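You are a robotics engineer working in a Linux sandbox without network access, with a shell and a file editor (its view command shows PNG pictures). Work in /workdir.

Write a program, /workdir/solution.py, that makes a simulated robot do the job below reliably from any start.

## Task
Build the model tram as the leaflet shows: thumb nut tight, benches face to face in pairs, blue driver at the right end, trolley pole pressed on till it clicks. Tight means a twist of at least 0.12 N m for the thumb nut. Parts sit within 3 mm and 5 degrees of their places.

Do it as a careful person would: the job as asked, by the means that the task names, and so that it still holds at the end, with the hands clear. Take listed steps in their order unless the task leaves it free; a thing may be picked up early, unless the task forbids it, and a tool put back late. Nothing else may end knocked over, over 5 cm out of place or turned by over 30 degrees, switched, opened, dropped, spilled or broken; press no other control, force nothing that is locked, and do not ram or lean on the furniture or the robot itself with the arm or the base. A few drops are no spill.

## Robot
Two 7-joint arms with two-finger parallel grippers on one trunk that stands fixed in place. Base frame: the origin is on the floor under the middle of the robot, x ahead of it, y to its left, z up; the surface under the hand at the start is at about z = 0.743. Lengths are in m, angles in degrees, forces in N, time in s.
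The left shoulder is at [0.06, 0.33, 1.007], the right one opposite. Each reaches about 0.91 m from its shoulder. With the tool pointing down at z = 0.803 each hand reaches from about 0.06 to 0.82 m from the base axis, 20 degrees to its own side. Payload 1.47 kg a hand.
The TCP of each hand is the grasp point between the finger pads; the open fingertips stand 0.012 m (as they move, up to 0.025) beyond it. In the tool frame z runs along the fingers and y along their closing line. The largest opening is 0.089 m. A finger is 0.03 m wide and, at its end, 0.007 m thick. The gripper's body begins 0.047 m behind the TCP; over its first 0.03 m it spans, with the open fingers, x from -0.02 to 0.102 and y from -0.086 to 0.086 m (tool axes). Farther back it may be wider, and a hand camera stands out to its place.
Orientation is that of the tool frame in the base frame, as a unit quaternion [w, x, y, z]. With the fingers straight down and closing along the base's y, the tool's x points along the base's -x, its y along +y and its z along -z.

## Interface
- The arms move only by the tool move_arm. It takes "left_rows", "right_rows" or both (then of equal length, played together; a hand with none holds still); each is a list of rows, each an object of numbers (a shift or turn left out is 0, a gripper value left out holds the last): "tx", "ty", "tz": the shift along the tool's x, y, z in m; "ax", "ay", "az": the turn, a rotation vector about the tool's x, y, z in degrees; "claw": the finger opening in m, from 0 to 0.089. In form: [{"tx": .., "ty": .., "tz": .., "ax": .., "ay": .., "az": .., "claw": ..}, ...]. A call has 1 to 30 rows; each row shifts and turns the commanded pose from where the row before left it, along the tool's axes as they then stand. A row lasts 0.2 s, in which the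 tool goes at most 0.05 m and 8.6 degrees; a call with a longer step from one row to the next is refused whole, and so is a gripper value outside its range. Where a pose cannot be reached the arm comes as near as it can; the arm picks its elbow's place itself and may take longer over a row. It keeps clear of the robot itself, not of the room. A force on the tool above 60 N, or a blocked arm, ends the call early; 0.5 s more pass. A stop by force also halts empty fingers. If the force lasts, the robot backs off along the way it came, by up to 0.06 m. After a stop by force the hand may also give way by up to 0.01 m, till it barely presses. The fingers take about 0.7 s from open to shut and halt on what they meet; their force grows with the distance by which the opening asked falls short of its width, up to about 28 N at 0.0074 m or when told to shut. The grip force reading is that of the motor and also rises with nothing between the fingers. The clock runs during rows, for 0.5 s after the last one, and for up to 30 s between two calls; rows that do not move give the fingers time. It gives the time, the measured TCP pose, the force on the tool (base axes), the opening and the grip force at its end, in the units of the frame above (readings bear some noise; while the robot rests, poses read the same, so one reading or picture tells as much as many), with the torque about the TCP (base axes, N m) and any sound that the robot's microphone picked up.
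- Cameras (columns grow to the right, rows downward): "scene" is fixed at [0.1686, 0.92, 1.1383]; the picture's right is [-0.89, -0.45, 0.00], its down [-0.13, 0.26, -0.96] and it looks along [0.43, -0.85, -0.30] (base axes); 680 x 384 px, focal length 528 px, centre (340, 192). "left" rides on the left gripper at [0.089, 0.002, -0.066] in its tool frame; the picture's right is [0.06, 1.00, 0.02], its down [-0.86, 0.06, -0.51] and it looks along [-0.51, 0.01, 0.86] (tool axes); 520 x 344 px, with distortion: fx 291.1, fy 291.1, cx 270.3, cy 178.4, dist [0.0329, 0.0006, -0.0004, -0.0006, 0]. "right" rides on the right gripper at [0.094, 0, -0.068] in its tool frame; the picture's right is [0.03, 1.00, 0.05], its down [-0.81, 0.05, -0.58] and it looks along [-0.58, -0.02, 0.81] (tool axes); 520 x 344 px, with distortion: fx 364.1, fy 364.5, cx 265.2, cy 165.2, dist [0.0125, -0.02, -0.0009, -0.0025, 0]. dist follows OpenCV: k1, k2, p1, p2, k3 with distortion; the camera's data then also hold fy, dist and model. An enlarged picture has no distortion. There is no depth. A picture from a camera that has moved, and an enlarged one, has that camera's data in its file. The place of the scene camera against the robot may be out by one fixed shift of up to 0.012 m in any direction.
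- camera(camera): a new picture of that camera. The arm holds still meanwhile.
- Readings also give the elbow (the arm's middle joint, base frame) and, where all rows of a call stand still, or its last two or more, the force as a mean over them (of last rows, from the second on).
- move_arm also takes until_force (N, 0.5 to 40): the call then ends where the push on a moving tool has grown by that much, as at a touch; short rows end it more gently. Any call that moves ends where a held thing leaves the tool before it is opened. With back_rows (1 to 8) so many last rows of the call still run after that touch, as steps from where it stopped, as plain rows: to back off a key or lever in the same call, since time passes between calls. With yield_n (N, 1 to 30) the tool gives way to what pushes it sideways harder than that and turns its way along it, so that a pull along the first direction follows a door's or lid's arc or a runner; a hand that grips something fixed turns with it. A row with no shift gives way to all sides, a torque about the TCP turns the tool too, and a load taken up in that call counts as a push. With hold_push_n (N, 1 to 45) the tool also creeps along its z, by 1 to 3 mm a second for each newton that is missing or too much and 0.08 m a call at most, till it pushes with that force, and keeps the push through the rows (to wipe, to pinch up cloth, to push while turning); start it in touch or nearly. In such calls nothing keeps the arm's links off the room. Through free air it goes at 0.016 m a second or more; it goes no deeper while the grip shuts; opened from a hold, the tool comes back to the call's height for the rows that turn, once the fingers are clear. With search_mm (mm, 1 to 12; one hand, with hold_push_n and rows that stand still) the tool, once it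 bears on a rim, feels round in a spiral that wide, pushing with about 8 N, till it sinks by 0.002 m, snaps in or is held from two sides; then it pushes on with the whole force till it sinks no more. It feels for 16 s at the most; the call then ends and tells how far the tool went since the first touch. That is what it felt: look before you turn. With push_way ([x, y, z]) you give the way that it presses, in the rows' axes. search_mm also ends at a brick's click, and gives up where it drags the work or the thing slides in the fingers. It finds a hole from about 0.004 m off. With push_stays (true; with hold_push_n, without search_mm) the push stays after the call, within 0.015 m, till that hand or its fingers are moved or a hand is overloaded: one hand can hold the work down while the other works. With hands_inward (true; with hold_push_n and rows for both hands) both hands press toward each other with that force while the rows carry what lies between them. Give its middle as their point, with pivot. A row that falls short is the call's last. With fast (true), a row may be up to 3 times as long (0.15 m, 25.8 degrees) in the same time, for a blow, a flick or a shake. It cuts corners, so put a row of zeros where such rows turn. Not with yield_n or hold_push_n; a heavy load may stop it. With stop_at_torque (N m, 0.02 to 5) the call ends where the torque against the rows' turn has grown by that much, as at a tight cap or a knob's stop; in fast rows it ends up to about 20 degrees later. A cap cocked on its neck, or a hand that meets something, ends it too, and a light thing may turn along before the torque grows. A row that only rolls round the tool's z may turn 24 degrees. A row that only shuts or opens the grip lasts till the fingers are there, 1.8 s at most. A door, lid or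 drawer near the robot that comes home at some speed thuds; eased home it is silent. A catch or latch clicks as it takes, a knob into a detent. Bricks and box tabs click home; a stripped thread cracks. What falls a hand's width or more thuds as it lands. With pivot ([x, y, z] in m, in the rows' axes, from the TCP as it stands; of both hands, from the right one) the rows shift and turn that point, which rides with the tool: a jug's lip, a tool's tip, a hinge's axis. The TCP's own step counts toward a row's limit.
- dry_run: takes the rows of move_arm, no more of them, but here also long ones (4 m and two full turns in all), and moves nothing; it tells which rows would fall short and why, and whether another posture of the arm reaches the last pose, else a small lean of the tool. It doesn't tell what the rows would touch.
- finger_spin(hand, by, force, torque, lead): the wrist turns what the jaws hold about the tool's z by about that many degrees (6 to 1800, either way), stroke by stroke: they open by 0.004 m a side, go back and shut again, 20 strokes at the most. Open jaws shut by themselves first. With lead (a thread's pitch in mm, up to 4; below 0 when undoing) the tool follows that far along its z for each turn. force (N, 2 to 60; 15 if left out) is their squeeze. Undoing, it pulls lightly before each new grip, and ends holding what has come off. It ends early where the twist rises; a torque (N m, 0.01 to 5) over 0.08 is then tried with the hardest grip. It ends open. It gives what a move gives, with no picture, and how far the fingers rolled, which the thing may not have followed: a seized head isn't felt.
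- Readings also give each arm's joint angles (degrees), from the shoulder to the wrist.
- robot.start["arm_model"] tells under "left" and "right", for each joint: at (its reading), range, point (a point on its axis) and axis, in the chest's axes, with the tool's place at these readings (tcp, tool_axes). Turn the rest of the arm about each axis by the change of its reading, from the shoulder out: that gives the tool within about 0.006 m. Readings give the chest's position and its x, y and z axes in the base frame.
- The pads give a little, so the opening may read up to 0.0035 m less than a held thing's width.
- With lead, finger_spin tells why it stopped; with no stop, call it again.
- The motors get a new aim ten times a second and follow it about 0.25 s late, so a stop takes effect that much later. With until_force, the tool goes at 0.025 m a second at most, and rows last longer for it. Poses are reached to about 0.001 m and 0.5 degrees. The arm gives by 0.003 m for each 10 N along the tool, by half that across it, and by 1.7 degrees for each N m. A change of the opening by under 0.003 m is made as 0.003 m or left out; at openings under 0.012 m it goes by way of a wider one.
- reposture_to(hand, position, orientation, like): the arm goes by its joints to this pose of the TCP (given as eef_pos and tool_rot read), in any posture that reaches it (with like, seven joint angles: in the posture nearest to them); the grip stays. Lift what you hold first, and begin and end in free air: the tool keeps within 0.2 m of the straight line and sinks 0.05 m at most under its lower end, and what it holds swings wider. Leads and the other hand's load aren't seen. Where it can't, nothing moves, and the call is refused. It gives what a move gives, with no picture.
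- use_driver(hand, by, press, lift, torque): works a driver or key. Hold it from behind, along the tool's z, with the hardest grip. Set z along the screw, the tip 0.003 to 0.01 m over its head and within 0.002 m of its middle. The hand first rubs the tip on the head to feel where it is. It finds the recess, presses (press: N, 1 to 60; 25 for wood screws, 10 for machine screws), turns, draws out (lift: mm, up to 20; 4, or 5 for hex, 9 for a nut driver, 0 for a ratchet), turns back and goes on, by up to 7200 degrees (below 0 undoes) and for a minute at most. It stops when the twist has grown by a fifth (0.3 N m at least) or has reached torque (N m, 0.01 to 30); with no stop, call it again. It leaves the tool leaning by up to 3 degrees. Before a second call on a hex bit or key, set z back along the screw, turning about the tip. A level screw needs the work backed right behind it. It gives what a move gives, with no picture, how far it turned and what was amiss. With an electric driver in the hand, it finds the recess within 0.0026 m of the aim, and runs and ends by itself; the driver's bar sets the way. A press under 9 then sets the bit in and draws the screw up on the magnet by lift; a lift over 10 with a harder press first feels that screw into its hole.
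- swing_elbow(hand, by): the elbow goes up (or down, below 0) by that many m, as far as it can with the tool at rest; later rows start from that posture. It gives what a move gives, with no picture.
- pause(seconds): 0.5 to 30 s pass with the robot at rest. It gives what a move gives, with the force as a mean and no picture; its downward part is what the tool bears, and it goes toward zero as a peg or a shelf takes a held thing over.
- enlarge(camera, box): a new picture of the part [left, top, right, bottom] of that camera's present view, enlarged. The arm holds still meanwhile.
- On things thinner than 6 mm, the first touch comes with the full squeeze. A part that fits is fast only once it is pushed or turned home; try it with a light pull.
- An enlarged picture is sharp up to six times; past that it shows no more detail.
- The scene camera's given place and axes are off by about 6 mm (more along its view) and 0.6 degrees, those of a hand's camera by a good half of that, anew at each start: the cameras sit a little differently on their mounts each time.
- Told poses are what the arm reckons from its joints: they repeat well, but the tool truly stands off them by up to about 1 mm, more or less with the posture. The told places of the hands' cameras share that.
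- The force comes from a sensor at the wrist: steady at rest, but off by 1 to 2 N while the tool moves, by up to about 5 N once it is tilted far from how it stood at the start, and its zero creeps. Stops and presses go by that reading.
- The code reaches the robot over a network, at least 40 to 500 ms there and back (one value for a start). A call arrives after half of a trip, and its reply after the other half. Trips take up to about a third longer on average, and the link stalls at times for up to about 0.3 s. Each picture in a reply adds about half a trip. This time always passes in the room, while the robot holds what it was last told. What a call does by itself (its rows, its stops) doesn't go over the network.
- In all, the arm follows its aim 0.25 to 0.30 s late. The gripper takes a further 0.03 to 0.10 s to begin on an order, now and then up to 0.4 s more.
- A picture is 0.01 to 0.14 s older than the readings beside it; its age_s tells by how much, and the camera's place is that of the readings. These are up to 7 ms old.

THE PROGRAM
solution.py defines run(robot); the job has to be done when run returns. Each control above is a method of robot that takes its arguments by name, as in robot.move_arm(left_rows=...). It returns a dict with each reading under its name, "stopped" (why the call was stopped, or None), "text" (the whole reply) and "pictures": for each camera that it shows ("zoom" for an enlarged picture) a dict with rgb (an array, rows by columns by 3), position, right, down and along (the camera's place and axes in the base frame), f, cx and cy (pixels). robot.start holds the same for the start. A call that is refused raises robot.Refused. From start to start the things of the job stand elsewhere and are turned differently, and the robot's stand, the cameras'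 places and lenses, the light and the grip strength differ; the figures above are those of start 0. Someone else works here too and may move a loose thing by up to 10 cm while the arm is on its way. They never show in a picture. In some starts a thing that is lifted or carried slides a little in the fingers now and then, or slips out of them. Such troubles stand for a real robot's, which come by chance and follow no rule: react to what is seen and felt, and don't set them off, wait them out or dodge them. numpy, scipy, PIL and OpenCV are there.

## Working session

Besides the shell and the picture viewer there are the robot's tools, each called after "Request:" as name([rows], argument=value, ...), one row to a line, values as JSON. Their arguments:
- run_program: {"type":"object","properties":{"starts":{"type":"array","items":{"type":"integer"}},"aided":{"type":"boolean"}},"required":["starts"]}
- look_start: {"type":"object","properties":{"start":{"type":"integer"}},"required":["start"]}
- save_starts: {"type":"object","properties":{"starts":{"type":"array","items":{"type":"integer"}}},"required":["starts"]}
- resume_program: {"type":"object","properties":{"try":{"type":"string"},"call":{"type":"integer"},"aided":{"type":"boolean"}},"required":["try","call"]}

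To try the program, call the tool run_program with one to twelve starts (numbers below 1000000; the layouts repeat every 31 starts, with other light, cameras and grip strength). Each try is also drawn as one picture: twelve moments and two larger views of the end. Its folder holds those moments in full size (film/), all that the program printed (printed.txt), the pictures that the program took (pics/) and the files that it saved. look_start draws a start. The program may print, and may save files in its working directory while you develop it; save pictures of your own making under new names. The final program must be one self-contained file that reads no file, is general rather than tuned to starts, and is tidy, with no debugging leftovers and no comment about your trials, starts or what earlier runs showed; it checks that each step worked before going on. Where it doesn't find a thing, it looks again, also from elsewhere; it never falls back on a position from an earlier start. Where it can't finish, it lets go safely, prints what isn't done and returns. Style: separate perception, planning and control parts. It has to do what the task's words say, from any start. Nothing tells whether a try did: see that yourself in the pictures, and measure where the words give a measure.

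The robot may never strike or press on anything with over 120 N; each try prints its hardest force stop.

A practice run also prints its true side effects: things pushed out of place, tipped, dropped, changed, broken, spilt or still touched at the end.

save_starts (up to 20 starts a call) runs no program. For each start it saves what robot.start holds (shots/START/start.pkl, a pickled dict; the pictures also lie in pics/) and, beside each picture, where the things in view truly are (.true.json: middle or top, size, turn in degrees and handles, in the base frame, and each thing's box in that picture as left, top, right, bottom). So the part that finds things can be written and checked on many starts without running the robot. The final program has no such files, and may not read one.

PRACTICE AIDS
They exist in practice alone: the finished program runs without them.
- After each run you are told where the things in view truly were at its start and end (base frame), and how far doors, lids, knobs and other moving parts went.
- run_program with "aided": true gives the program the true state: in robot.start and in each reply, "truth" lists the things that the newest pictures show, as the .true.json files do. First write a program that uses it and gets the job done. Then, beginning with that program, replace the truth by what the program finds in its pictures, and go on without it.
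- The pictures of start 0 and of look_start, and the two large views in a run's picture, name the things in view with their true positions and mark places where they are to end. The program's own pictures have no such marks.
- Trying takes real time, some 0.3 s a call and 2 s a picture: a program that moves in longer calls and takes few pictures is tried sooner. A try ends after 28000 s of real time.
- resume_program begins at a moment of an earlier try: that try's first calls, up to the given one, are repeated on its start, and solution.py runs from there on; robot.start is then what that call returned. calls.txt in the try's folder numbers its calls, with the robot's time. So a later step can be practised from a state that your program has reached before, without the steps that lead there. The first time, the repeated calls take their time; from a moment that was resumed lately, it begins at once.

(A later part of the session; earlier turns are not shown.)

```bash
cd /workdir; cat src/j_job.py src/b_kit.py
```

```text
# ======================================================================================
# The job
# ======================================================================================

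class Job:
    """Takes the leaflet's steps in their order, trying each again after a setback."""
    ROUGH_TABLE_LEVEL = 743.0

    def __init__(self, robot):
        self.robot, self.world = robot, World(Table(self.ROUGH_TABLE_LEVEL))
        self.rig = Rig(robot, self.world)
        self.eyes = Eyes(self.rig, self.world)
        self.hands = Hands(self.rig, self.eyes, self.world)
        self.failed = []

    def build(self):
        self.persist(self.look_around)
        self.persist(self.set_up_plinth)
        for seat in SEATS:
            self.persist(functools.partial(self.advance, seat))

    def persist(self, step):
        """Repeats a step till it tells that it is done, clearing up after each setback."""
        self.failed, pending = [], []
        for _ in range(20):
            try:
                if pending:
                    self.recover(pending[0], len(pending))
                    pending = []
                if step():
                    return
            except (Setback, self.robot.Refused) as setback:
                print('Setback:', setback)
                pending.append(setback)
        raise GiveUp('a step keeps failing')

    def recover(self, setback, attempt):
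        """Frees the hands, and looks at what may have changed."""
        lost = [(setback.kind, setback.point)] if isinstance(setback, Lost) else []
        for arm in self.rig.arms.values():
            if arm.load:
                body = self.hands.put_away(self.rig.use(arm.side))
                lost.append((body.kind, body.middle))
        if attempt > 2 or isinstance(setback, Changed):
            return
        if self.world.model:
            self.eyes.find_model()
        for kind, point in lost or [(None, tool[:3, 3]) for _, tool in self.failed[-1:]]:
            self.eyes.search_near(kind, point)

    def look_around(self):
        self.eyes.get_bearings()
        self.eyes.survey()
        return True

    def find(self, kind):
        """The loose parts of a kind."""
        if not self.world.of_kind(kind):
            self.eyes.survey(kind)
        if not self.world.of_kind(kind):
            raise GiveUp(f'no {kind} can be found')
        for body in self.world.of_kind(kind):
            self.eyes.examine(body)
        return self.world.of_kind(kind)

    def set_up_plinth(self):
        """One move toward having the plinth where both arms can build on it."""
        world, plinth = self.world, self.find('plinth')[0]
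        places, costs = work_places(world, plinth)
        place = places[[costs.argmin()]]
        world.reserved = [Body('stray', place[0], Shape([block(300, 150, (0, 5), 'wood')]))]
        if costs.argmin() == 0:
            world.loose.remove(plinth)
            world.model['plinth'] = plinth
            return True
        blocker = next((body for body in world.loose if body is not plinth and in_the_way(body, place)[0]), None)
        if blocker:
            self.move_aside(blocker)
        else:
            self.carry_out(self.untried(Planner(world, plinth).moves(plinth, place, np.zeros(1))))
        return False

    def move_aside(self, body, kept_free=()):
        self.eyes.examine(body)
        planner = Planner(self.world, body, kept_free=kept_free)
        self.carry_out(self.untried(planner.moves(body, *planner.spots(body, [body.pose[2, :3]]))))

    def advance(self, seat):
        """One move toward having a part in its seat."""
        if seat.name in self.world.model:
            self.eyes.check_seated(self.rig.nearest(self.world.place_of(seat)[:3, 3]), seat)
            return True
        bodies = self.find(seat.kind)
        plans = [self.untried(Planner(self.world, body).plans(body, seat)) for body in bodies]
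        if any(plans):
            self.carry_out(min(filter(None, plans), key=lambda plan: plan.cost), seat)
            return seat.name in self.world.model
        for body in bodies:
            neighbours = [other for other in self.world.loose if other is not body and other.kind not in FIXTURES]
            for other in sorted(neighbours, key=lambda other: norm(other.middle - body.middle))[:5]:
                if self.untried(Planner(self.world, body, other).plans(body, seat)):
                    self.move_aside(other, [Body('stray', shift(*body.middle), Shape([rod(320, 1, 'wood')]))])
                    return False
        raise GiveUp(f'no {seat.kind} can be reached')

    def untried(self, plans):
        """The first of some plans whose grip has not failed twice."""
        def failures(plan):
            return sum(side == plan.side and norm(gap(tool, plan.body.pose @ plan.grip)) < 12 for side, tool in self.failed)

        return next((plan for plan in plans if failures(plan) < 2), None)

    def carry_out(self, plan, seat=None):
        if not plan:
            raise GiveUp('there is no way to make room')
        self.failed.append((plan.side, plan.body.pose @ plan.grip))
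        arm = self.hands.take(plan)
        if plan.onward:
            arm, plan = self.hands.hand_over(arm, plan), plan.onward
        if plan.to_seat:
            self.hands.build_in(arm, seat, plan)
        else:
            self.hands.set_down(arm, plan.goal)
        self.failed.pop()

    def finish(self):
        """Sets down what is still held, takes both hands clear and tells how the job stands."""
        for arm in sorted(self.rig.arms.values(), key=lambda arm: not arm.load):
            for _ in range(3):
                with contextlib.suppress(Setback, self.robot.Refused):
                    if arm.load:
                        self.hands.put_away(arm)
                    self.rig.park(arm)
        missing = [seat.name for seat in SEATS if seat.name not in self.world.model]
        print('Not done: ' + ', '.join(missing) if missing else 'The tram is built.')


def run(robot):
    job = Job(robot)
    try:
        job.build()
    except GiveUp as reason:
        print('Giving up:', reason)
    job.finish()


# ======================================================================================
# The kit: what the things look like, where they can be held, and where they belong
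# ======================================================================================

COLOURS = {
    'table': (67, 85, 66), 'red': (115, 40, 37), 'blue': (33, 49, 90), 'brown': (70, 42, 26),
    'yellow': (125, 86, 13), 'cream': (170, 162, 140), 'brass': (90, 65, 10), 'wood': (140, 108, 72),
    'black': (36, 36, 34), 'grey': (89, 90, 90), 'steel': (105, 105, 98), 'cobble': (100, 94, 85),
    'kerb': (46, 43, 38), 'white': (150, 146, 135), 'skin': (115, 90, 62), 'finger': (30, 29, 25),
    'stripe': (75, 48, 22),
}
PAINT = {name: number for number, name in enumerate(COLOURS)}
ENDS = (-1, 1)
ALONG_X, ALONG_Y = turn((0, 90, 0)), turn((-90, 0, 0))


def plinth_solids():
    solids = [block(260, 110, (0, 11.99), 'kerb'), block(260, 110, (11.97, 12), 'cobble'),
              block(60, (-55.4, -54), (1.5, 10), 'brass'), block(26, 20, (12, 40), 'black'),
              lathe([(6, 40), (6, 62.5), (4, 64)], 'steel')]
    for y in (-15, 15):
        solids.append(block(260, 2.6, (12, 15), 'kerb', (0, y)))
        for x, way in itertools.product((-32, 32), ENDS):
            solids.append(Solid([(x + way * dx, y + dy, z) for dy in (-3, 3) for dx, z in
                                 ((5.2, 15), (5.2, 16.5), (11, 22.5), (14, 22.5), (14, 15))], 'black'))
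    return solids


def wheelset_solids():
    solids = [rod(21.8, (12.5, 17.5), 'black', sides=20), rod(21.8, (-17.5, -12.5), 'black', sides=20),
              rod(12, 25, 'grey'), rod(4, 52, 'steel')]
    return [solid.moved(ALONG_Y) for solid in solids]


def truck_solids():
    solids = [block(108, 50, (16, 20), 'black'), rod(6.8, (16, 20))]
    for end in ENDS:
        solids += [block(108, 5.3, (0, 16), 'black', (0, end * 22.35)), rod(6, (20, 24.5), 'black', (end * 39, 0)),
                   lathe([(6, 24.5), (4, 26)], 'steel', (end * 39, 0))]
    return solids


def floor_solids():
    solids = [block(220, 58, (0, 3), 'red'), block(220, 58, (3, 8), 'wood'), rod(6.6, (0, 8))]
    for end in ENDS:
        solids += [block(16.8, 24.8, (3, 8), at=(end * 24, 0)), block(16.8, 24.8, (3, 8), at=(end * 54, 0)),
                   rod(12.8, (3, 8), at=(end * 74, 0)), block(22.7, 48.7, (3, 8), at=(end * 95, 0)),
                   block(132.7, 10.7, (3, 8), at=(0, end * 21)), rod(6.6, (0, 8), at=(end * 39, 0))]
    return solids


def nut_solids():
    return [rod(12, (0, 4), 'brass'), rod(20.76, (4, 13), 'brass', sides=12).moved(turn(Z * 15)), rod(6.6, (0, 13))]


def bench_solids():
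    return [block(15.7, 23.8, (0.8, 12.7), 'brown'), block((-7.8, -4.3), 23.7, (12.7, 28.4), 'brown'),
            block((-4.3, 7.7), 22.9, (12.7, 14.6), 'red'), block(12, 20, (0, 0.8), 'brown')]


def figure_solids(paint):
    return [lathe([(12, 0), (12, 22.3), (5.4, 27.3)], paint), lathe([(11.9, 35.6), (9.2, 39)], paint),
            lathe([(5.2, 27.3), (9, 29.9), (10.4, 32.5), (9, 35.6)], 'skin')]


def side_solids():
    wall = (-3, 1)
    return [block(132, 10, (0, 4.8), 'yellow'), block(132, wall, (4.8, 26.5), 'yellow'),
            block(132, wall, (48, 56), 'cream'), block(132, (-3.4, -2), (22.5, 26.3), 'stripe'),
            *[block(4.8, wall, (26.5, 48), 'cream', (post * 21.2, 0)) for post in range(-3, 4)]]


def cab_solids():
    front = (7, 11)
    solids = [block(22, 48, (0, 4), 'yellow'), block(front, 48, (0, 26.5), 'yellow'),
              block(front, 48, (48, 56), 'cream'), block((11, 11.4), 48, (22, 25.5), 'stripe'),
              rod(9, (11, 12.5), 'brass').moved(shift(z=15) @ ALONG_X)]
    for end in ENDS:
        wall = (0, end * 22)
        solids += [block(22, 4, (0, 26.5), 'yellow', wall), block(22, 4, (48, 56), 'cream', wall),
                   block(front, 4, (26.5, 48), 'cream', wall), block((-11, -7), 4, (26.5, 48), 'cream', wall),
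                   block(front, 4, (26.5, 48), 'cream', (0, end * 8))]
    return solids


def roof_solids():
    plug = np.vstack([block(198, 33.7, (0, 6)).points, block(202.7, 38.3, (2.6, 6)).points])
    return [Solid(plug, 'grey'), block(224, 55.8, (6, 13), 'grey'), block(135, 29, (13, 20.6), 'cream'),
            block(139, 32.3, (20.6, 22.6), 'grey'), lathe([(5.7, 22.6), (5.7, 29.5), (3.8, 31)], 'brass'),
            *[block(12.6, 26.5, (8, 13), at=(end * 94, 0)) for end in ENDS]]


def box_solids():
    return [block(11.9, 25.8, (0, 16.2), 'red'), block(12.1, 20.2, (5.4, 14.5), 'white')]


POLE_ROD = shift(z=13.25) @ turn((0, -61.2, 0))


def pole_solids():
    return [lathe([(24, 0.1), (24, 11.3), (23.2, 13), (5, 15)], 'black', sides=24),
            rod(2.1, (3, 69.1), 'brass', sides=12).moved(POLE_ROD),
            rod(5.9, 2.2, 'brass', sides=12).moved(POLE_ROD @ shift(z=69.1) @ ALONG_Y)]


RACK_SLOTS = [shift(0, end * 22, 4) for end in ENDS]


def rack_solids():
    return [block(150, 76, (0, 9), 'wood'), *[block(132.6, 10.6, (0, 5)).moved(slot) for slot in RACK_SLOTS]]


def leaflet_shape(ys):
    """The sloping leaflet as a flight of steps; its lower edge runs along y."""
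    return Shape([block((x, 180), ys, (0, 1.7 * (x + 10)), 'white') for x in range(0, 150, 10)])


def finger_solids():
    """One finger and its links; the origin is at the tip of its pad, z runs toward the tip."""
    links = np.vstack([block(28, (2, 16), (-40, -34)).points, block(28, (-8, 54), (-75, -62)).points])
    return [block(29, (0, 2), (-36, -0.5), 'finger'), block(31, (2, 7.1), (-37, 0), 'finger'),
            block(16, (7.1, 14), (-45, -8.2), 'finger'), Solid(links, 'finger')]


SHAPES = {kind: Shape(solids) for kind, solids in {
    'plinth': plinth_solids(), 'wheelset': wheelset_solids(), 'truck': truck_solids(), 'floor': floor_solids(),
    'nut': nut_solids(), 'bench': bench_solids(), 'driver': figure_solids('blue'),
    'passenger': figure_solids('red'), 'side': side_solids(), 'cab': cab_solids(), 'roof': roof_solids(),
    'box': box_solids(), 'pole': pole_solids(), 'rack': rack_solids(),
    'tray': [block(81, 54, (0, 6), 'wood')], 'peg': [block(40, 44, (0, 7.6), 'wood'), rod(5.6, (7.6, 14.5), 'wood')],
    'finger': finger_solids(),
}.items()}


def stocked_rack(*ways):
    """The rack with a side in each slot for which a turn is given."""
    sides = [Body('side', slot @ turn(Z * way)) for slot, way in zip(RACK_SLOTS, ways) if way is not None]
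    return Assembly([Body('rack', np.eye(4)), *sides])


def scaled(shape, scale):
    return Shape([solid.moved(np.diag([scale, scale, 1, 1])) for solid in shape.solids])


SHAPES['full rack'] = stocked_rack(0, 180)
VARIANTS = {
    'full rack': [stocked_rack(*ways) for ways in itertools.product((0, 180), repeat=2)],
    'rack': [stocked_rack(*ways) for ways in itertools.product((0, 180, None), repeat=2) if None in ways],
    **{kind: [scaled(SHAPES[kind], scale) for scale in (0.88, 0.94, 1, 1.06, 1.12)] for kind in ('tray', 'peg')},
}
COUNTS = {'plinth': 1, 'floor': 1, 'roof': 1, 'side': 2, 'rack': 1, 'full rack': 1, 'truck': 1, 'tray': 1, 'cab': 2,
          'peg': 1, 'wheelset': 2, 'pole': 1, 'bench': 4, 'box': 2, 'nut': 1, 'driver': 1, 'passenger': 1}
FIXTURES = ('leaflet', 'rack', 'tray', 'peg', 'stray')
FIGURES = ('driver', 'passenger')
ROUND = ('nut', *FIGURES)
ONE_WAY = ('bench', 'side', 'cab', 'pole')
LYING_UPS = {
    'truck': [-Z, Y], 'floor': [-Z, Y], 'roof': [-Z, Y], 'nut': [X, -Z], 'driver': [X, -Z], 'passenger': [X, -Z],
    'bench': [X, -X, Y, -Y, unit(np.array([-15.5, 0, -12]))], 'cab': [X, -X, Y, -Y, -Z], 'box': [X, Y, -Z],
    'side': [unit(Y + 0.04 * Z), unit(-Y + 0.07 * Z)], 'pole': [Z],
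}


def ups(kind, toppled=True):
    """The directions of a thing that may point up while it rests; the usual ones come first."""
    usual = [unit(np.array([0.17, end, 0.02])) for end in ENDS] if kind == 'pole' else [Z]
    return usual + (LYING_UPS.get(kind, []) if toppled else [])


def resting(kind, up, yaw, spot):
    """The pose of a thing that rests with its middle over a spot."""
    shape, pose = SHAPES[kind], turn(Z * yaw) @ turn(swing(up, Z))
    return shift(*(spot - np.r_[apply(pose, shape.middle)[:2], apply(pose, shape.hull)[:, 2].min()])) @ pose


def likenesses(kind):
    """The turns that leave a part as it is."""
    if kind in ROUND:
        return [turn(Z * angle) for angle in range(0, 360, 30)]
    if kind == 'wheelset':
        return [turn(Z * end) @ turn(Y * roll) for end in (0, 180) for roll in range(0, 360, 15)]
    return [np.eye(4)] if kind in ONE_WAY else [np.eye(4), turn(Z * 180)]


def sits_at(body, place):
    """Whether a part is well within the allowed distance and angle of a place."""
    miss = gap(inv(place) @ body.pose, np.eye(4), body.shape.middle)
    counted = (1, 1, 0) if body.kind in ROUND else (1, 0, 1) if body.kind == 'wheelset' else (1, 1, 1)
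    return norm(miss[:3]) < 2.5 and norm(miss[3:] * counted) < 4


# Where a face tells a thing's front from its back: the marked strip and a plain one, as (xs, y, zs).
MARKS = {
    'plinth': ((np.linspace(-26, 26, 27), -55, (4, 6, 8)), (np.r_[-100:-40:4, 40:100:4], -55, (4, 6, 8))),
    'side': ((np.linspace(-55, 55, 40), -3, (23.7, 24.7)), (np.linspace(-55, 55, 40), -3, (15, 18))),
}
ABOUT_FACE = {'plinth': turn(Z * 180), 'side': shift(y=-2) @ turn(Z * 180)}

# Where fingers can take a part: the point between the pads, their closing line, and the width there.
AROUND = [apply(turn(Z * angle), Y) for angle in range(0, 180, 30)]
PINCHES = {
    'plinth': [((0, 0, 33), Y, 20), ((0, 0, 33), X, 26)],
    'wheelset': [((0, 0, 0), Y, 52), ((0, 15, 0), X, 21.8), ((0, -15, 0), X, 21.8)],
    'truck': [((0, 0, 13), Y, 50)],
    'floor': [((x, 0, 4.5), Y, 58) for x in (0, -45, 45)],
    'nut': [((0, 0, 8.5), axis, 20.3) for axis in AROUND],
    'bench': [((-3, 0, 13), Y, 24), ((0, 0, 9), X, 16)],
    'driver': [((0, 0, 17), axis, 12) for axis in AROUND],
    'passenger': [((0, 0, 17), axis, 12) for axis in AROUND],
    'side': [((0, -1, 47), Y, 4), *[((x, -1, 28), Z, 56) for x in (0, -42, 42)]],
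    'cab': [((0, 0, 21), Y, 48), ((0, 0, 48), Y, 48), *[((0, y, z), X, 22) for y in (-19, 19) for z in (21, 48)]],
    'roof': [*[((x, 0, 9), Y, 56) for x in (0, -40, 40, -80, 80)], *[((0, 0, 28.3), axis, 6) for axis in AROUND]],
    'box': [((0, 0, 10), Y, 26), ((0, 0, 10), X, 12)],
    'pole': [(apply(POLE_ROD, Z * along), POLE_ROD[:3, 0], 2.3) for along in (28, 40, 47)],
}

# The grip from above with which a part is built in: where the fingertips end, and the width along y.
SEATING_GRIPS = {
    'wheelset': ((0, 0, -7), 52), 'truck': ((0, 0, 6), 50), 'floor': ((0, 0, 1.3), 58), 'nut': ((0, 0, 4.5), 20.3),
    'bench': ((0, 0, 7.5), 24), 'driver': ((7.5, 0, 12), 12), 'passenger': ((7.5, 0, 12), 12),
    'side': ((0, -1, 35), 4), 'cab': ((0, 0, 22), 48), 'roof': ((0, 0, 4), 56), 'box': ((0, 0, 7.5), 26),
    'pole': ((5, 0, 3), 24),
}

# How high above its seat a part stays till it is turned or pressed home.
LOOSE_HEIGHTS = {'nut': 6.5, 'pole': 1.5}


def is_grip_usable(kind, slip):
    """Whether the fingers still clear a part's neighbours after it slid by a step, in the tool's axes."""
    return abs(slip[0]) < (3.5 if kind in ROUND else 7) and slip[2] > -2 and abs(slip[4]) < 10


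def either_way(*edges):
    return list(itertools.product(*[[(edge, slant), (-edge, slant)] for edge, slant in edges]))


# A foot enters its pocket aslant. Each way of entry lists the edges that lead, in their order, with their slants.
ENTRIES = {
    'bench': either_way((12 * Y, 7), (8 * X, 10)), 'side': either_way((66 * X, 1.5), (-5 * Y, 12)),
    'cab': either_way((24 * Y, 3.5), (11 * X, 8)), 'box': either_way((13 * Y, 6.5), (6 * X, 13)),
    **dict.fromkeys(FIGURES, [((6 * X, 14),), *either_way((6 * Y, 14))]),
}


def slanted(entry, offsets=(0, 0), shares=(1, 1)):
    """A part's pose against its seat, with each leading edge moved outward and dipped by a share of its slant."""
    pose, corner = np.eye(4), np.zeros(3)
    for (edge, slant), offset, share in zip(entry, offsets, shares):
        pose = shift(*offset * unit(edge)) @ pose @ turn(np.cross(Z, unit(edge)) * slant * share)
        corner = corner + edge
    return shift(*corner) @ pose @ shift(*-corner)


@dataclass(eq=False)
class Seat:
    """Where a part belongs: its pose on an earlier part, and how far it slides down into it."""
    name: str
    kind: str
    base: str
    pose: np.ndarray
    depth: float


def facing(x, y, z, way):
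    return shift(x, y, z) @ turn(Z * (0 if way > 0 else 180))


# The leaflet's steps in their order; x runs to the right for one who reads the plinth's nameplate.
SEATS = [
    Seat('left wheelset', 'wheelset', 'plinth', shift(-32, 0, 26), 9),
    Seat('right wheelset', 'wheelset', 'plinth', shift(32, 0, 26), 9),
    Seat('truck', 'truck', 'plinth', shift(z=24), 24),
    Seat('floor', 'floor', 'truck', shift(z=20), 20),
    Seat('thumb nut', 'nut', 'floor', shift(z=8), 12),
    *[Seat(f'bench {number}', 'bench', 'floor', facing(x, 0, 3, way), 5)
      for number, (x, way) in enumerate(((-54, 1), (-24, -1), (24, 1), (54, -1)), 1)],
    Seat('driver', 'driver', 'floor', facing(74, 0, 3, 1), 5),
    Seat('passenger', 'passenger', 'floor', facing(-74, 0, 3, -1), 5),
    Seat('near side', 'side', 'floor', facing(0, -21, 3, 1), 5),
    Seat('far side', 'side', 'floor', facing(0, 21, 3, -1), 5),
    Seat('right cab', 'cab', 'floor', facing(95, 0, 3, 1), 5),
    Seat('left cab', 'cab', 'floor', facing(-95, 0, 3, -1), 5),
    Seat('roof', 'roof', 'floor', shift(z=53), 6),
    Seat('right destination box', 'box', 'roof', shift(94, 0, 8), 5),
    Seat('left destination box', 'box', 'roof', shift(-94, 0, 8), 5),
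    Seat('trolley pole', 'pole', 'roof', shift(z=22.6), 8.4),
]
```

```bash
cd /workdir; cat src/d_detect.py; cat dev/log.py dev/build.py dev/sl.py
```

```text
# ======================================================================================
# Perception: recognising the things in a picture
# ======================================================================================

def grown(mask, pixels):
    return cv2.dilate(mask.astype(np.uint8), np.ones((2 * pixels + 1,) * 2, np.uint8)) > 0


def pixel_grid(low, high, cell):
    return np.stack(np.meshgrid(*[np.arange(a, b + cell, cell) for a, b in zip(low, high)]), -1)


class Sketch:
    """A coarse drawing of the paints that a body would show in a view, and a ring around them."""

    def __init__(self, view, body, others=(), cells=36):
        corners = view.project(body.hull).clip(-2000, 2500)
        self.cell = max(1.0, 2 * body.shape.radius / max(view.pixel_size(body.middle), 0.02) / cells)
        self.grid = pixel_grid(corners.min(0) - 3 * self.cell, corners.max(0) + 3 * self.cell, self.cell)
        _, _, paint, owner = cast([body, *others], view.eye, view.rays(self.grid.reshape(-1, 2)))
        self.paint, owner = paint.reshape(self.grid.shape[:2]), owner.reshape(self.grid.shape[:2])
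        self.inside = owner == 0
        self.ring = grown(self.inside, 3) & ~grown(self.inside, 1)


class Evidence:
    """How well each paint would explain each pixel of a view, beside what is known to be there."""
    WARMER = np.float32([0.6, 0.15, -0.79])

    def __init__(self, view, known):
        self.view = view
        self.match = self._match_paints()
        self.table = cv2.morphologyEx((self.match[0] > 0.5).astype(np.uint8), cv2.MORPH_OPEN, np.ones((5, 5), np.uint8))
        self.within, self.open = np.zeros_like(self.table), np.ones_like(self.table)
        ground = [np.argwhere(self.table)[:, ::-1]]
        ground += [view.project(body.hull) for body in known if body.kind == 'plinth']
        if sum(map(len, ground)):
            cv2.fillConvexPoly(self.within, cv2.convexHull(np.vstack(ground).clip(-5000, 5000).astype(np.int32)), 1)
        for finger in view.fingers:
            for solid in finger.shape.solids:
                corners = view.project(apply(finger.pose, solid.points)).clip(-5000, 5000)
                cv2.fillConvexPoly(self.open, cv2.convexHull(corners.astype(np.int32)), 0)
        self.open = ~grown(self.open == 0, int(view.f / 50))
        self.explain(known)

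    def _match_paints(self):
        rgb = cv2.GaussianBlur(self.view.soft, (0, 0), min(1.5, self.view.f / 1200))
        rgb *= (COLOURS['table'] / self.view.green).astype(np.float32)
        green = np.float32(COLOURS['table'])
        share = rgb @ green / (green @ green)
        cast_off = rgb - share[..., None] * green
        off_green = norm(cast_off - 0.65 * dot(cast_off, self.WARMER) * self.WARMER) / (1.2 + 0.045 * norm(rgb))
        if (off_green < 0.6).mean() > 0.05:
            exposure = np.clip(np.median(share[off_green < 0.6]), 0.5, 2)
            rgb, share = rgb / exposure, share / exposure
        hue, light = tint(rgb), lightness(rgb)
        match = [1 / (1 + off_green ** 6 + (share / 1.9) ** 12 + (0.33 / (share + 0.01)) ** 8)]
        lit_table = match[0] / (1 + (0.55 / (share + 0.01)) ** 10)
        for paint_hue, paint_light in zip(TINTS[1:], LIGHTNESSES[1:]):
            depth = np.clip(hue @ paint_hue / (paint_hue @ paint_hue + 1e-6), 0.5, 1.4)
            miss = norm((hue - depth[..., None] * paint_hue) / (0.17 + np.array([0.12, 0.33]) * norm(paint_hue))) ** 2
            lighter = light - paint_light
            miss += (lighter / np.where(lighter > 0, 0.55, 0.95)) ** 2
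            match.append((1 - lit_table) / (1 + (miss / 2) ** 2))
        return np.array(match, np.float32)

    def explain(self, known):
        """Works out which pixels the table and the known bodies leave unexplained."""
        view, self.known = self.view, known
        grid = pixel_grid((0, 0), view.size, 3)
        _, _, paint, owner = cast(self.known, view.eye, view.rays(grid.reshape(-1, 2)))
        rows, columns = ((np.arange(n) + 1) // 3 for n in view.size[::-1])
        paint, owner = (a.reshape(grid.shape[:2])[rows][:, columns] for a in (paint, owner))
        slack = int(np.clip(view.f / 250, 2, 8))
        self.explained = np.max([self.match[p] * grown(paint == p, slack) for p in np.unique(paint)], 0)
        self.covered = grown(owner >= 0, slack)
        self.explained[self.covered] = np.maximum(np.minimum(1, 2.5 * self.explained), self.match[0])[self.covered]
        printed = [number for number, body in enumerate(self.known) if body.kind == 'leaflet']
        self.explained[grown(np.isin(owner, printed), 3 * slack)] = 1
        self.strange = (1 - self.explained) * self.open
        seeming = 0.4 * (1 - self.match[0]) + 0.6 * self.match
        self.gain = (seeming * self.strange + (1.4 * self.match - 1) * self.explained * ~self.covered) * self.open

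    def blobs(self):
        """The pixels of each unexplained patch on the table, the largest first."""
        mask = self.within & (self.strange > 0.5)
        mask = cv2.morphologyEx(mask.astype(np.uint8), cv2.MORPH_CLOSE, np.ones((3, 3), np.uint8))
        labels = cv2.connectedComponents(mask)[1]
        stout = labels[~grown(mask == 0, int(np.clip(self.view.f / 200, 2, 12)))]
        return sorted((np.argwhere(labels == k)[:, ::-1] for k in np.unique(stout)), key=len, reverse=True)

    def main_blobs(self):
        """The blobs that show whole, or in the middle of the picture."""
        return [blob for blob in self.blobs() if self.wholeness(blob) > 0.9 or self.view.shows(blob, self.view.size / 3).any()]

    def sharpness(self, blob):
        """The share of a blob's free border that is a sharp edge; it is small for a shadow."""
        mask, light = self.mask(blob), np.log(cv2.GaussianBlur(self.view.soft, (0, 0), 1) + 10)
        edges = grown(np.hypot(*[norm(slope) for slope in np.gradient(light, axis=(0, 1))]) > 0.085, 3)
        border = grown(mask, 1) & (mask == 0) & ~grown(self.covered, 4)
        return (edges & border).sum() / (border.sum() + 10)

    def mask(self, blob):
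        mask = np.zeros_like(self.strange)
        mask[blob[:, 1], blob[:, 0]] = 1
        return mask

    def wholeness(self, blob):
        """The share of a blob's border that is not cut off by a finger or by the edge of picture or table."""
        mask = np.pad(self.mask(blob), 3)
        return np.pad(self.within & self.open, 3)[grown(mask, 3) & ~grown(mask, 2)].mean()

    def is_worth_a_look(self, blob, spot):
        """Whether a blob is whole, of a part's size at least, and still unexplained."""
        area = self.strange[blob[:, 1], blob[:, 0]].sum()
        return area > 0.4 * len(blob) and area * self.view.pixel_size(spot) ** 2 > 60 and self.wholeness(blob) > 0.8

    def denies(self, body):
        """Whether a body should show, but does not."""
        score, shown = self.rate(body)
        return shown > 0.9 and score < (-0.7 if body.kind == 'stray' else 0.3)

    def levels(self, blob, table_level):
        """The heights of the level surfaces that lie behind a blob."""
        rays = self.view.rays(blob[::1 + len(blob) // 300])
        depth, normal, _, owner = cast(self.known, self.view.eye, rays)
        heights = np.where(owner < 0, table_level, self.view.eye[2] + depth * rays[:, 2])[normal[:, 2] > 0.99]
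        values, counts = np.unique(heights.round(1), return_counts=True)
        return [values[k] for k in np.argsort(-counts)[:3] if counts[k] > 0.1 * len(heights)] or [table_level]

    def _cells(self, image, grid, cell):
        image = cv2.blur(image, (int(cell) | 1,) * 2)
        return self.view.sample(grid, image) * self.view.shows(grid)

    def slide(self, body, blob, cache):
        """The body slid along its level to where it best explains a blob, and its score there."""
        view, sketch = self.view, Sketch(self.view, body)
        key = round(sketch.cell, 1)
        if key not in cache:
            grid = pixel_grid(blob.min(0) - 44 * sketch.cell, blob.max(0) + 44 * sketch.cell, sketch.cell)
            cache[key] = grid, *(self._cells(image, grid, sketch.cell) for image in (self.mask(blob), self.strange)), {}
        grid, own, strange, gains = cache[key]

        def summed(image, mask):
            return cv2.matchTemplate(image, mask.astype(np.float32), cv2.TM_CCORR)

        area = max(sketch.inside.sum(), 1)
        score = -0.4 * summed(strange, sketch.ring) / max(sketch.ring.sum(), 1)
        for paint in np.unique(sketch.paint[sketch.inside]):
            if paint not in gains:
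                gains[paint] = self._cells(self.gain[paint], grid, sketch.cell)
            score += summed(gains[paint], sketch.inside & (sketch.paint == paint)) / area
        covered = summed(own, sketch.inside)
        score = np.where(covered < 0.1 * area, -1, score + 0.4 * covered / max(own.sum(), 1))
        row, column = np.unravel_index(score.argmax(), score.shape)
        middle = view.on_level(view.project(body.middle) + grid[row, column] - sketch.grid[0, 0], body.middle[2])
        return score.max(), body.at(shift(*(middle - body.middle)) @ body.pose)

    def beside(self, body):
        return [other for other in self.known if not body.is_same(other)]

    def rate(self, body):
        """How well a body's paints match what shows of it, and which share of it shows."""
        sketch = Sketch(self.view, body, self.beside(body), 64)
        pixels = np.clip(np.rint(sketch.grid).astype(int), 0, self.view.size - 1)
        at = pixels[..., 1], pixels[..., 0]
        shown = self.view.shows(sketch.grid) & self.open[at]
        inside, ring = sketch.inside & shown, sketch.ring & shown
        if not inside.any():
            return 0.0, 0.0
        match = self.match[(sketch.paint, *at)]
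        agree = 0.4 + 0.6 * match - 1.4 * self.match[0][at] * (1 - match)
        score = agree[inside].mean() - 0.4 * self.strange[at][ring].sum() / max(ring.sum(), 1)
        return score, inside.sum() / Sketch(self.view, body, (), 64).inside.sum()


def coverage(view, body, blob):
    """The share of a blob that lies within a body's outline."""
    mask = np.zeros(view.size[::-1], np.uint8)
    cv2.fillConvexPoly(mask, cv2.convexHull(view.project(body.hull).clip(-5000, 5000).astype(np.int32)), 1)
    return mask[blob[:, 1], blob[:, 0]].mean()


class Sighting:
    """A guess at a body, fitted to a view and judged by its edges and its paints."""

    def __init__(self, evidence, body, freedom=None, reach=None):
        view = evidence.view
        if freedom is None:
            freedom = RESTING if body.pose[2, 2] > 0.999 else LYING
        self.fit = Fit(body, [view], evidence.beside(body), freedom, reach or max(3.0, 0.08 * body.shape.radius))
        self.body = self.fit.body
        self.paints, self.shown = evidence.rate(self.body)
        self.score = (self.paints + self.fit.quality) / 2
        self.is_sound = self.shown > 0.5 and self.score > (0.5 if body.kind in VARIANTS else 0.62)


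def guesses(evidence, blob, kinds, levels, toppled):
    """Resting bodies that may explain a blob, with their scores, the best first."""
    view, cache, found = evidence.view, {}, []
    for kind in kinds:
        for up in ups(kind, kind == toppled):
            full = 30 if kind in ROUND and abs(up[2]) == 1 else 180 if kind not in ONE_WAY and abs(up[2]) == 1 else 360
            for level in levels:
                height = Body(kind, resting(kind, up, 0, Z * level)).middle[2]
                spot = np.r_[view.on_level(blob.mean(0), height)[:2], level]
                sketch = Sketch(view, Body(kind, resting(kind, up, 45, spot)))
                if sketch.inside.sum() * sketch.cell ** 2 > 5 * len(blob):
                    continue

                def tried(yaw, spot):
                    return *evidence.slide(Body(kind, resting(kind, up, yaw, spot)), blob, cache), yaw

                coarse = [tried(yaw, spot) for yaw in range(0, full, 20)]
                peaks = [c for k, c in enumerate(coarse) if c[0] >= max(coarse[k - 1][0], coarse[(k + 1) % len(coarse)][0])]
                for best in sorted(peaks, key=lambda c: -c[0])[:2]:
                    for step in (8, 3) if best[0] > 0.1 else ():
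                        there = np.r_[best[1].middle[:2], level]
                        best = max((tried(best[2] + k * step, there) for k in (-1, 0, 1)), key=lambda c: c[0])
                    found.append(best[:2])
    return sorted(found, key=lambda guess: -guess[0])


def identify(evidence, blob, kinds, table_level, toppled):
    """The bodies that best explain a blob: one thing, or the rack with what stands in it."""
    def merit(sighting):
        return sighting.score + 0.25 * min(0.8, coverage(evidence.view, sighting.body, blob))

    sightings = []
    for _, guess in guesses(evidence, blob, kinds, evidence.levels(blob, table_level), toppled)[:6]:
        variants = [Sighting(evidence, Body(guess.kind, guess.pose, shape), reach=7) for shape in VARIANTS.get(guess.kind, ())]
        sightings += variants or [Sighting(evidence, guess)]
    best = max((sighting for sighting in sightings if sighting.is_sound), key=merit, default=None)
    return best.body.members() if best and merit(best) > 0.8 else []


def recognise(evidence, kinds, table_level, toppled):
    """The bodies that a view leaves unexplained; each then counts as known in it."""
    found, barren = [], set()
    while len(found) < 8 and len(barren) < 5:
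        blobs = [blob for blob in evidence.main_blobs() if tuple(blob[0]) not in barren]
        if not blobs:
            break
        bodies = identify(evidence, blobs[0], kinds, table_level, toppled)
        bodies = [body for body in bodies if not any(body.is_same(other) for other in evidence.known)]
        if not bodies:
            barren.add(tuple(blobs[0][0]))
            continue
        found += bodies
        evidence.explain(evidence.known + bodies)
    return found


def find_again(evidence, body):
    """The best sighting of a large body that may have been pushed away and turned."""
    tries = [(2, body)]
    for blob in evidence.blobs()[:2]:
        cache = {}
        tries += [evidence.slide(body.at(body.pose @ turn(Z * yaw)), blob, cache) for yaw in range(-60, 61, 4)]
    return max((Sighting(evidence, moved) for _, moved in sorted(tries, key=lambda t: -t[0])[:5]), key=lambda s: s.score)


def stray(view, blob, level):
    """A body that stands for a blob which is none of the known things."""
    centre, size, yaw = cv2.minAreaRect(view.on_level(blob, level)[:, :2].astype(np.float32))
    shape = Shape([block(size[0] + 1, size[1] + 1, (0, min(60, 5 + 1.5 * min(size))), 'wood')])
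    return Body('stray', shift(*centre, level) @ turn(Z * yaw), shape)


def mark_strength(view, body, others):
    """How much the marked strip of a body differs from the plain one; None where they do not show."""
    colours = []
    for xs, y, zs in MARKS[body.kind]:
        points = apply(body.pose, [(x, y, z) for x in xs for z in zs])
        pixels = view.project(points)
        depth = cast([body, *others, *view.fingers], view.eye, unit(points - view.eye))[0]
        seen = view.shows(pixels, 2) & (depth > norm(points - view.eye) - 2.5)
        if seen.sum() < 15:
            return None
        colours.append(view.sample(pixels[None, seen])[0].mean(0))
    return norm(tint(colours[0]) - tint(colours[1]))


def straight_edge(points):
    """The frame of the longest line of points across the robot's front, and where they lie along it."""
    def lined_up(yaw):
        local = apply(turn(Z * -yaw), points)
        depth = np.sort(local[:, 0])
        start = depth[np.argmax(np.searchsorted(depth, depth + 14) - np.arange(len(depth)))]
        return local[np.abs(local[:, 0] - start - 7) <= 7]

    yaw = max(np.arange(-50, 50, 0.5), key=lambda yaw: len(lined_up(yaw)))
    return turn(Z * yaw) @ shift(np.median(lined_up(yaw)[:, 0])), lined_up(yaw)[:, 1]


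class Table:
    """The table's height and outline, and the leaflet on it, as far as wide views have shown them."""

    def __init__(self, level):
        self.level, self.shots, self.leaflet = level, [], None
        self.frame, self.low, self.high = shift(250), np.array([0, -500]), np.array([600, 500])

    def add(self, evidence):
        table = cv2.morphologyEx(evidence.table, cv2.MORPH_OPEN, np.ones((13, 13), np.uint8)) > 0
        rim = table & grown(~table & evidence.open, 1)
        paper = ~grown(evidence.match[PAINT['white']] < 0.6, 1)
        self.shots.append((evidence.view, [np.argwhere(mask)[:, ::-1] for mask in (
            table & grown(~np.pad(table, 1), 1)[1:-1, 1:-1], rim, rim & grown(paper, 5))]))

    def _points(self, which):
        points = np.vstack([view.on_level(pixels[which], self.level) for view, pixels in self.shots])
        return np.unique(np.rint(points[norm(points[:, :2]) < 1500] / 5), axis=0) * 5

    def outline(self):
        rim, pale = self._points(1), self._points(2)
        self.frame = straight_edge(rim[rim[:, 0] < 600])[0]
        local = apply(inv(self.frame), self._points(0))
        self.low, self.high = np.r_[0, local[:, 1].min()], local[:, :2].max(0)
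        pale = pale[(self.edge_gap(pale) > 40) & (apply(inv(self.frame), pale)[:, 0] > 380)]
        self.leaflet = None
        if len(pale) > 30:
            frame, along = straight_edge(pale)
            along = max(np.split(np.sort(along), np.flatnonzero(np.diff(np.sort(along)) > 60) + 1), key=len)
            unseen = max(0, 425 - np.ptp(along))
            self.leaflet = Body('leaflet', shift(z=self.level) @ frame,
                                leaflet_shape((along[0] - unseen, along[-1] + unseen)))

    def wall_gap(self, points):
        """How far points are from the lines of the side and back edges, where walls may stand."""
        local = apply(inv(self.frame), points)
        return np.minimum((self.high - local[..., :2]).min(-1), local[..., 1] - self.low[1])

    def edge_gap(self, points):
        return np.minimum(self.wall_gap(points), apply(inv(self.frame), points)[..., 0])


# ---------------- dev logging ----------------
import pickle, time, traceback, sys, base64, zlib
np.set_printoptions(precision=2,suppress=True,linewidth=220)
_L={'n':0,'t':0,'views':[],'truth':{}}
def log(*a): print(f"[{_L['n']} {_L['t']:.0f}s]",*a,file=_L['f'],flush=True)
class Proxy:
    def __init__(s,r): s._r=r; s.start=r.start; s.Refused=r.Refused
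    def __getattr__(s,name):
        def call(**k):
            _L['n']+=1
            try: r=getattr(s._r,name)(**k)
            except s.Refused as e: log('REFUSED',name,e); raise
            _L['t']=r.get('time_s',_L['t']); tr=r.get('truth'); _L['last']=r
            if tr: _L['truth']=tr; _L['truths'].append((_L['n'],tr))
            std=('time_s','left_','right_','chest','truth','left joints allow','right joints allow')
            extra=[l for l in r['text'].splitlines() if l.strip() and not l.startswith(std)]
            if name in('finger_spin',) or name=='dry_run' and 'every row is in reach' not in r['text'] or name=='move_arm' and (r['stopped'] and 'until_force' not in k and 'stop_at_torque' not in k or any(w in ' '.join(extra) for w in ('heard','reach','left the','leant','search','slid'))): log('   <',name,' | '.join(extra)[:420])
            if 'hold_push_n' in k: log('   < pushed',k['hold_push_n'],*[(r[s+'_ft_force'],r[s+'_eef_pos'][2]) for s in SIDES if s+'_rows' in k])
            return r
        return call
def _wrap(cls,name,before=None,after=None):
    old=getattr(cls,name)
    def new(*a,**k):
        if before: before(*a,**k)
        r=old(*a,**k)
        if after: after(r,*a,**k)
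        return r
    setattr(cls,name,new)
def _pack(b): return b and (b.kind,b.pose,None if b.shape is SHAPES.get(b.kind) else [(s.points,s.paint) for s in b.shape.solids],b.examined)
def _unpack(p):
    if not p: return None
    b=Body(p[0],p[1],p[2] and Shape([Solid(*s) for s in p[2]])); b.examined=p[3]; return b
def _state(job):
    w=job.world; t=w.table
    return dict(loose=[_pack(b) for b in w.loose],model={k:_pack(b) for k,b in w.model.items()},reserved=[_pack(b) for b in w.reserved],table=(t.level,t.frame,t.low,t.high,_pack(t.leaflet)),
      arms={s:dict(aim=a.aim,correction=a.correction,green=a.green,load=_pack(a.load),width=a.width,parked=a.parked) for s,a in job.rig.arms.items()})
def _restore(job,st):
    w=job.world; t=w.table; w.loose=[_unpack(p) for p in st['loose']]; w.model={k:_unpack(p) for k,p in st['model'].items()}; w.reserved=[_unpack(p) for p in st['reserved']]
    t.level,t.frame,t.low,t.high,l=st['table']; t.leaflet=_unpack(l)
    for s,d in st['arms'].items(): job.rig.arms[s].__dict__.update(d); job.rig.arms[s].load=_unpack(d['load'])
def _pic(v,a,*_):
    v.n=_L['n']; _L['views'].append(dict(n=v.n,side=a.side,f=v.f,cx=v.centre[0]+.5,cy=v.centre[1]+.5,pose=v.pose,tool=a.pose,opening=a.opening,green=v.green,tag=sys._getframe(2).f_code.co_name,state=_state(_L['job']),truth=_L['truth']))
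_wrap(Arm,'picture',after=_pic)
def _fit(r,f,body,views,*a,**k):
    who=sys._getframe(2).f_code.co_name
    if who!='__init__':
        g=gap(f.pose,body.pose,body.shape.middle); log(f'    fit {who} {body.kind} q={f.quality:.2f} n={f.count}',f.axes.T@g)
_wrap(Fit,'__init__',after=_fit)
_wrap(World,'note',before=lambda w,b: log('    note',b.kind,b.middle.round(),round(heading(b.pose[:,0])),b.pose[2,:3]))
_wrap(Job,'__init__',after=lambda r,j,*a: _L.update(job=j))
_wrap(Job,'carry_out',before=lambda j,p,seat=None: p and log('PLAN',seat and seat.name,p.side,p.body.kind,p.body.middle.round(),f'cost {p.cost:.1f} w{p.width} lean {angle_between((p.body.pose@p.grip)[:3,2],-Z):.0f}','seat' if p.to_seat else 'handover' if p.onward else p.goal[:3,3].round()))
_wrap(Job,'recover',before=lambda j,s,n: log('SETBACK',s,n))
_wrap(Job,'advance',before=lambda j,s: _L['states'].__setitem__(_L['n'],_state(j)))
_wrap(Hands,'_height',after=lambda r,h,a,s: log(f'  HEIGHT {s.name} {r:.2f} F',a.force,'T',a.torque,'off',apply(inv(h.world.place_of(s)),a.carried.pose[:3,3])))
_wrap(Hands,'_grasp',after=lambda r,h,a,b,p: log(f'  grasp {a.opening:.1f}/{p.width}',gap(a.load.pose,inv(p.grip)),a.force))
_wrap(Arm,'settle',after=lambda r,a,g,t=3: t>1 and log('    settled',gap(a.pose,g),'offset',a.offset))
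_wrap(Eyes,'_calibrate',after=lambda r,e,a,f: log('CAL',a.side,round(r,2),gap(a.correction,np.eye(4))))
_wrap(Table,'outline',after=lambda r,T: log('TABLE',round(heading(T.frame[:,0]),1),T.frame[:2,3],T.low,T.high,T.leaflet and T.leaflet.middle))
_wrap(Arm,'twist',before=lambda a,*_,**k: setattr(a,'_f',a.force),after=lambda r,a,*_,**k: k and log('    spun',a.pose[:3,3],round(a.opening,1),a._f,a.force,a.torque,a.roll,a.stopped))
_wrap(Arm,'feel',after=lambda r,a,g,s,f=4: a.load and s<2 and log('    felt',r,f'{a.pose[2,3]-g[2,3]:.2f} above goal; xy',(a.pose-g)[:2,3],'F',a.force))
_wrap(Hands,'_slip_in',after=lambda r,h,a,s,e,l: log('    slipped in: F',a.force,'at',apply(inv(h.world.place_of(s)),a.carried.pose[:3,3])))
_ms=mark_strength
def mark_strength(*a):
    r=_ms(*a); log('    mark',a[1].kind,r); return r
_run=run
def run(robot):
    _L.update(f=open('log.txt','w'),states={},n=0,views=[],truths=[]); t0=time.time()
    try:
        if 'STATE' in globals():
            _L['n']=STATE_N; job=Job(Proxy(robot)); _restore(job,pickle.loads(zlib.decompress(base64.b64decode(STATE))))
            if 'experiment' in globals(): experiment(job)
            else:
                try:
                    for seat in SEATS:
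                        if seat.name not in job.world.model: job.persist(functools.partial(job.advance,seat))
                except GiveUp as e: print('Giving up',e)
                job.finish()
        else: _run(Proxy(robot))
    except Exception:
        log(traceback.format_exc()); print(traceback.format_exc()[-1200:])
    finally:
        log('END real',round(time.time()-t0),'cpu',round(time.process_time()))
        pickle.dump(_L['views'],open('views.pkl','wb')); pickle.dump(_L['states'],open('states.pkl','wb'))
import sys,glob,pickle,zlib,base64,ast,builtins,symtable
# usage: build.py [extra files appended...] [RUNDIR:N to embed saved state]
src=''.join(open(f).read() for f in sorted(glob.glob('/workdir/src/*.py')))
for f in sys.argv[1:]:
    if ':' in f:
        d,n=f.split(':'); d=glob.glob(f'/workdir/runs/{d}*')[0]; st={**{v['n']:v['state'] for v in pickle.load(open(d+'/views.pkl','rb'))},**pickle.load(open(d+'/states.pkl','rb'))}[int(n)]
        src+=f'\nSTATE_N={n}\nSTATE={base64.b64encode(zlib.compress(pickle.dumps(st)))!r}\n'
    else: src+='\n\n'+open(f).read()
open('/workdir/solution.py','w').write(src); g={'__name__':'__main__'}; exec(compile(src,'solution.py','exec'),g); print(len(src.splitlines()),'lines')
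def walk(t):
    for s in t.get_symbols():
        if t.get_name()!='top' and s.is_global() and s.is_referenced() and s.get_name() not in g and not hasattr(builtins,s.get_name()) and s.get_name() not in('STATE','STATE_N','experiment'): print('UNDEFINED',s.get_name(),'in',t.get_name())
    for c in t.get_children(): walk(c)
walk(symtable.symtable(src,'s','exec'))
# very short log: one line for each plan
import sys,glob,re
for d in sorted(glob.glob(f'/workdir/runs/{sys.argv[1]}*')):
    out=[]; cur=''
    for l in open(d+'/log.txt'):
        m=re.match(r'\[(\d+) (\d+)s\] +(.*)',l)
        if not m: out.append(l.rstrip()[:150]); continue
        n,t,s=m.groups(); s=re.sub(' +',' ',s)
        if s.startswith('PLAN'):
            k=re.search(r'(left|right) (\w+) \[',s); lean=re.search(r'lean (\d+)',s)[1]
            out.append(f" |{n} {k[1][0].upper()}:{k[2]}"+('' if s.endswith('seat') else '-hand' if s.endswith('handover') else f'-mv{lean}'))
        elif s.startswith('HEIGHT'): out.append(' '+re.search(r' (-?\d+\.\d)\d F',s)[1])
        elif s.startswith('< pushed'): out.append(' p'+s.split()[2])
        elif s.startswith('< dry_run'): out.append(' ~')
        elif s.startswith(('SETBACK','END','REFUSED','<','Traceback')): out.append(f'\n  [{n} {t}s] {s[:130]}\n')
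    print(d.split('/')[-1],''.join(out).replace('\n\n','\n'))
```

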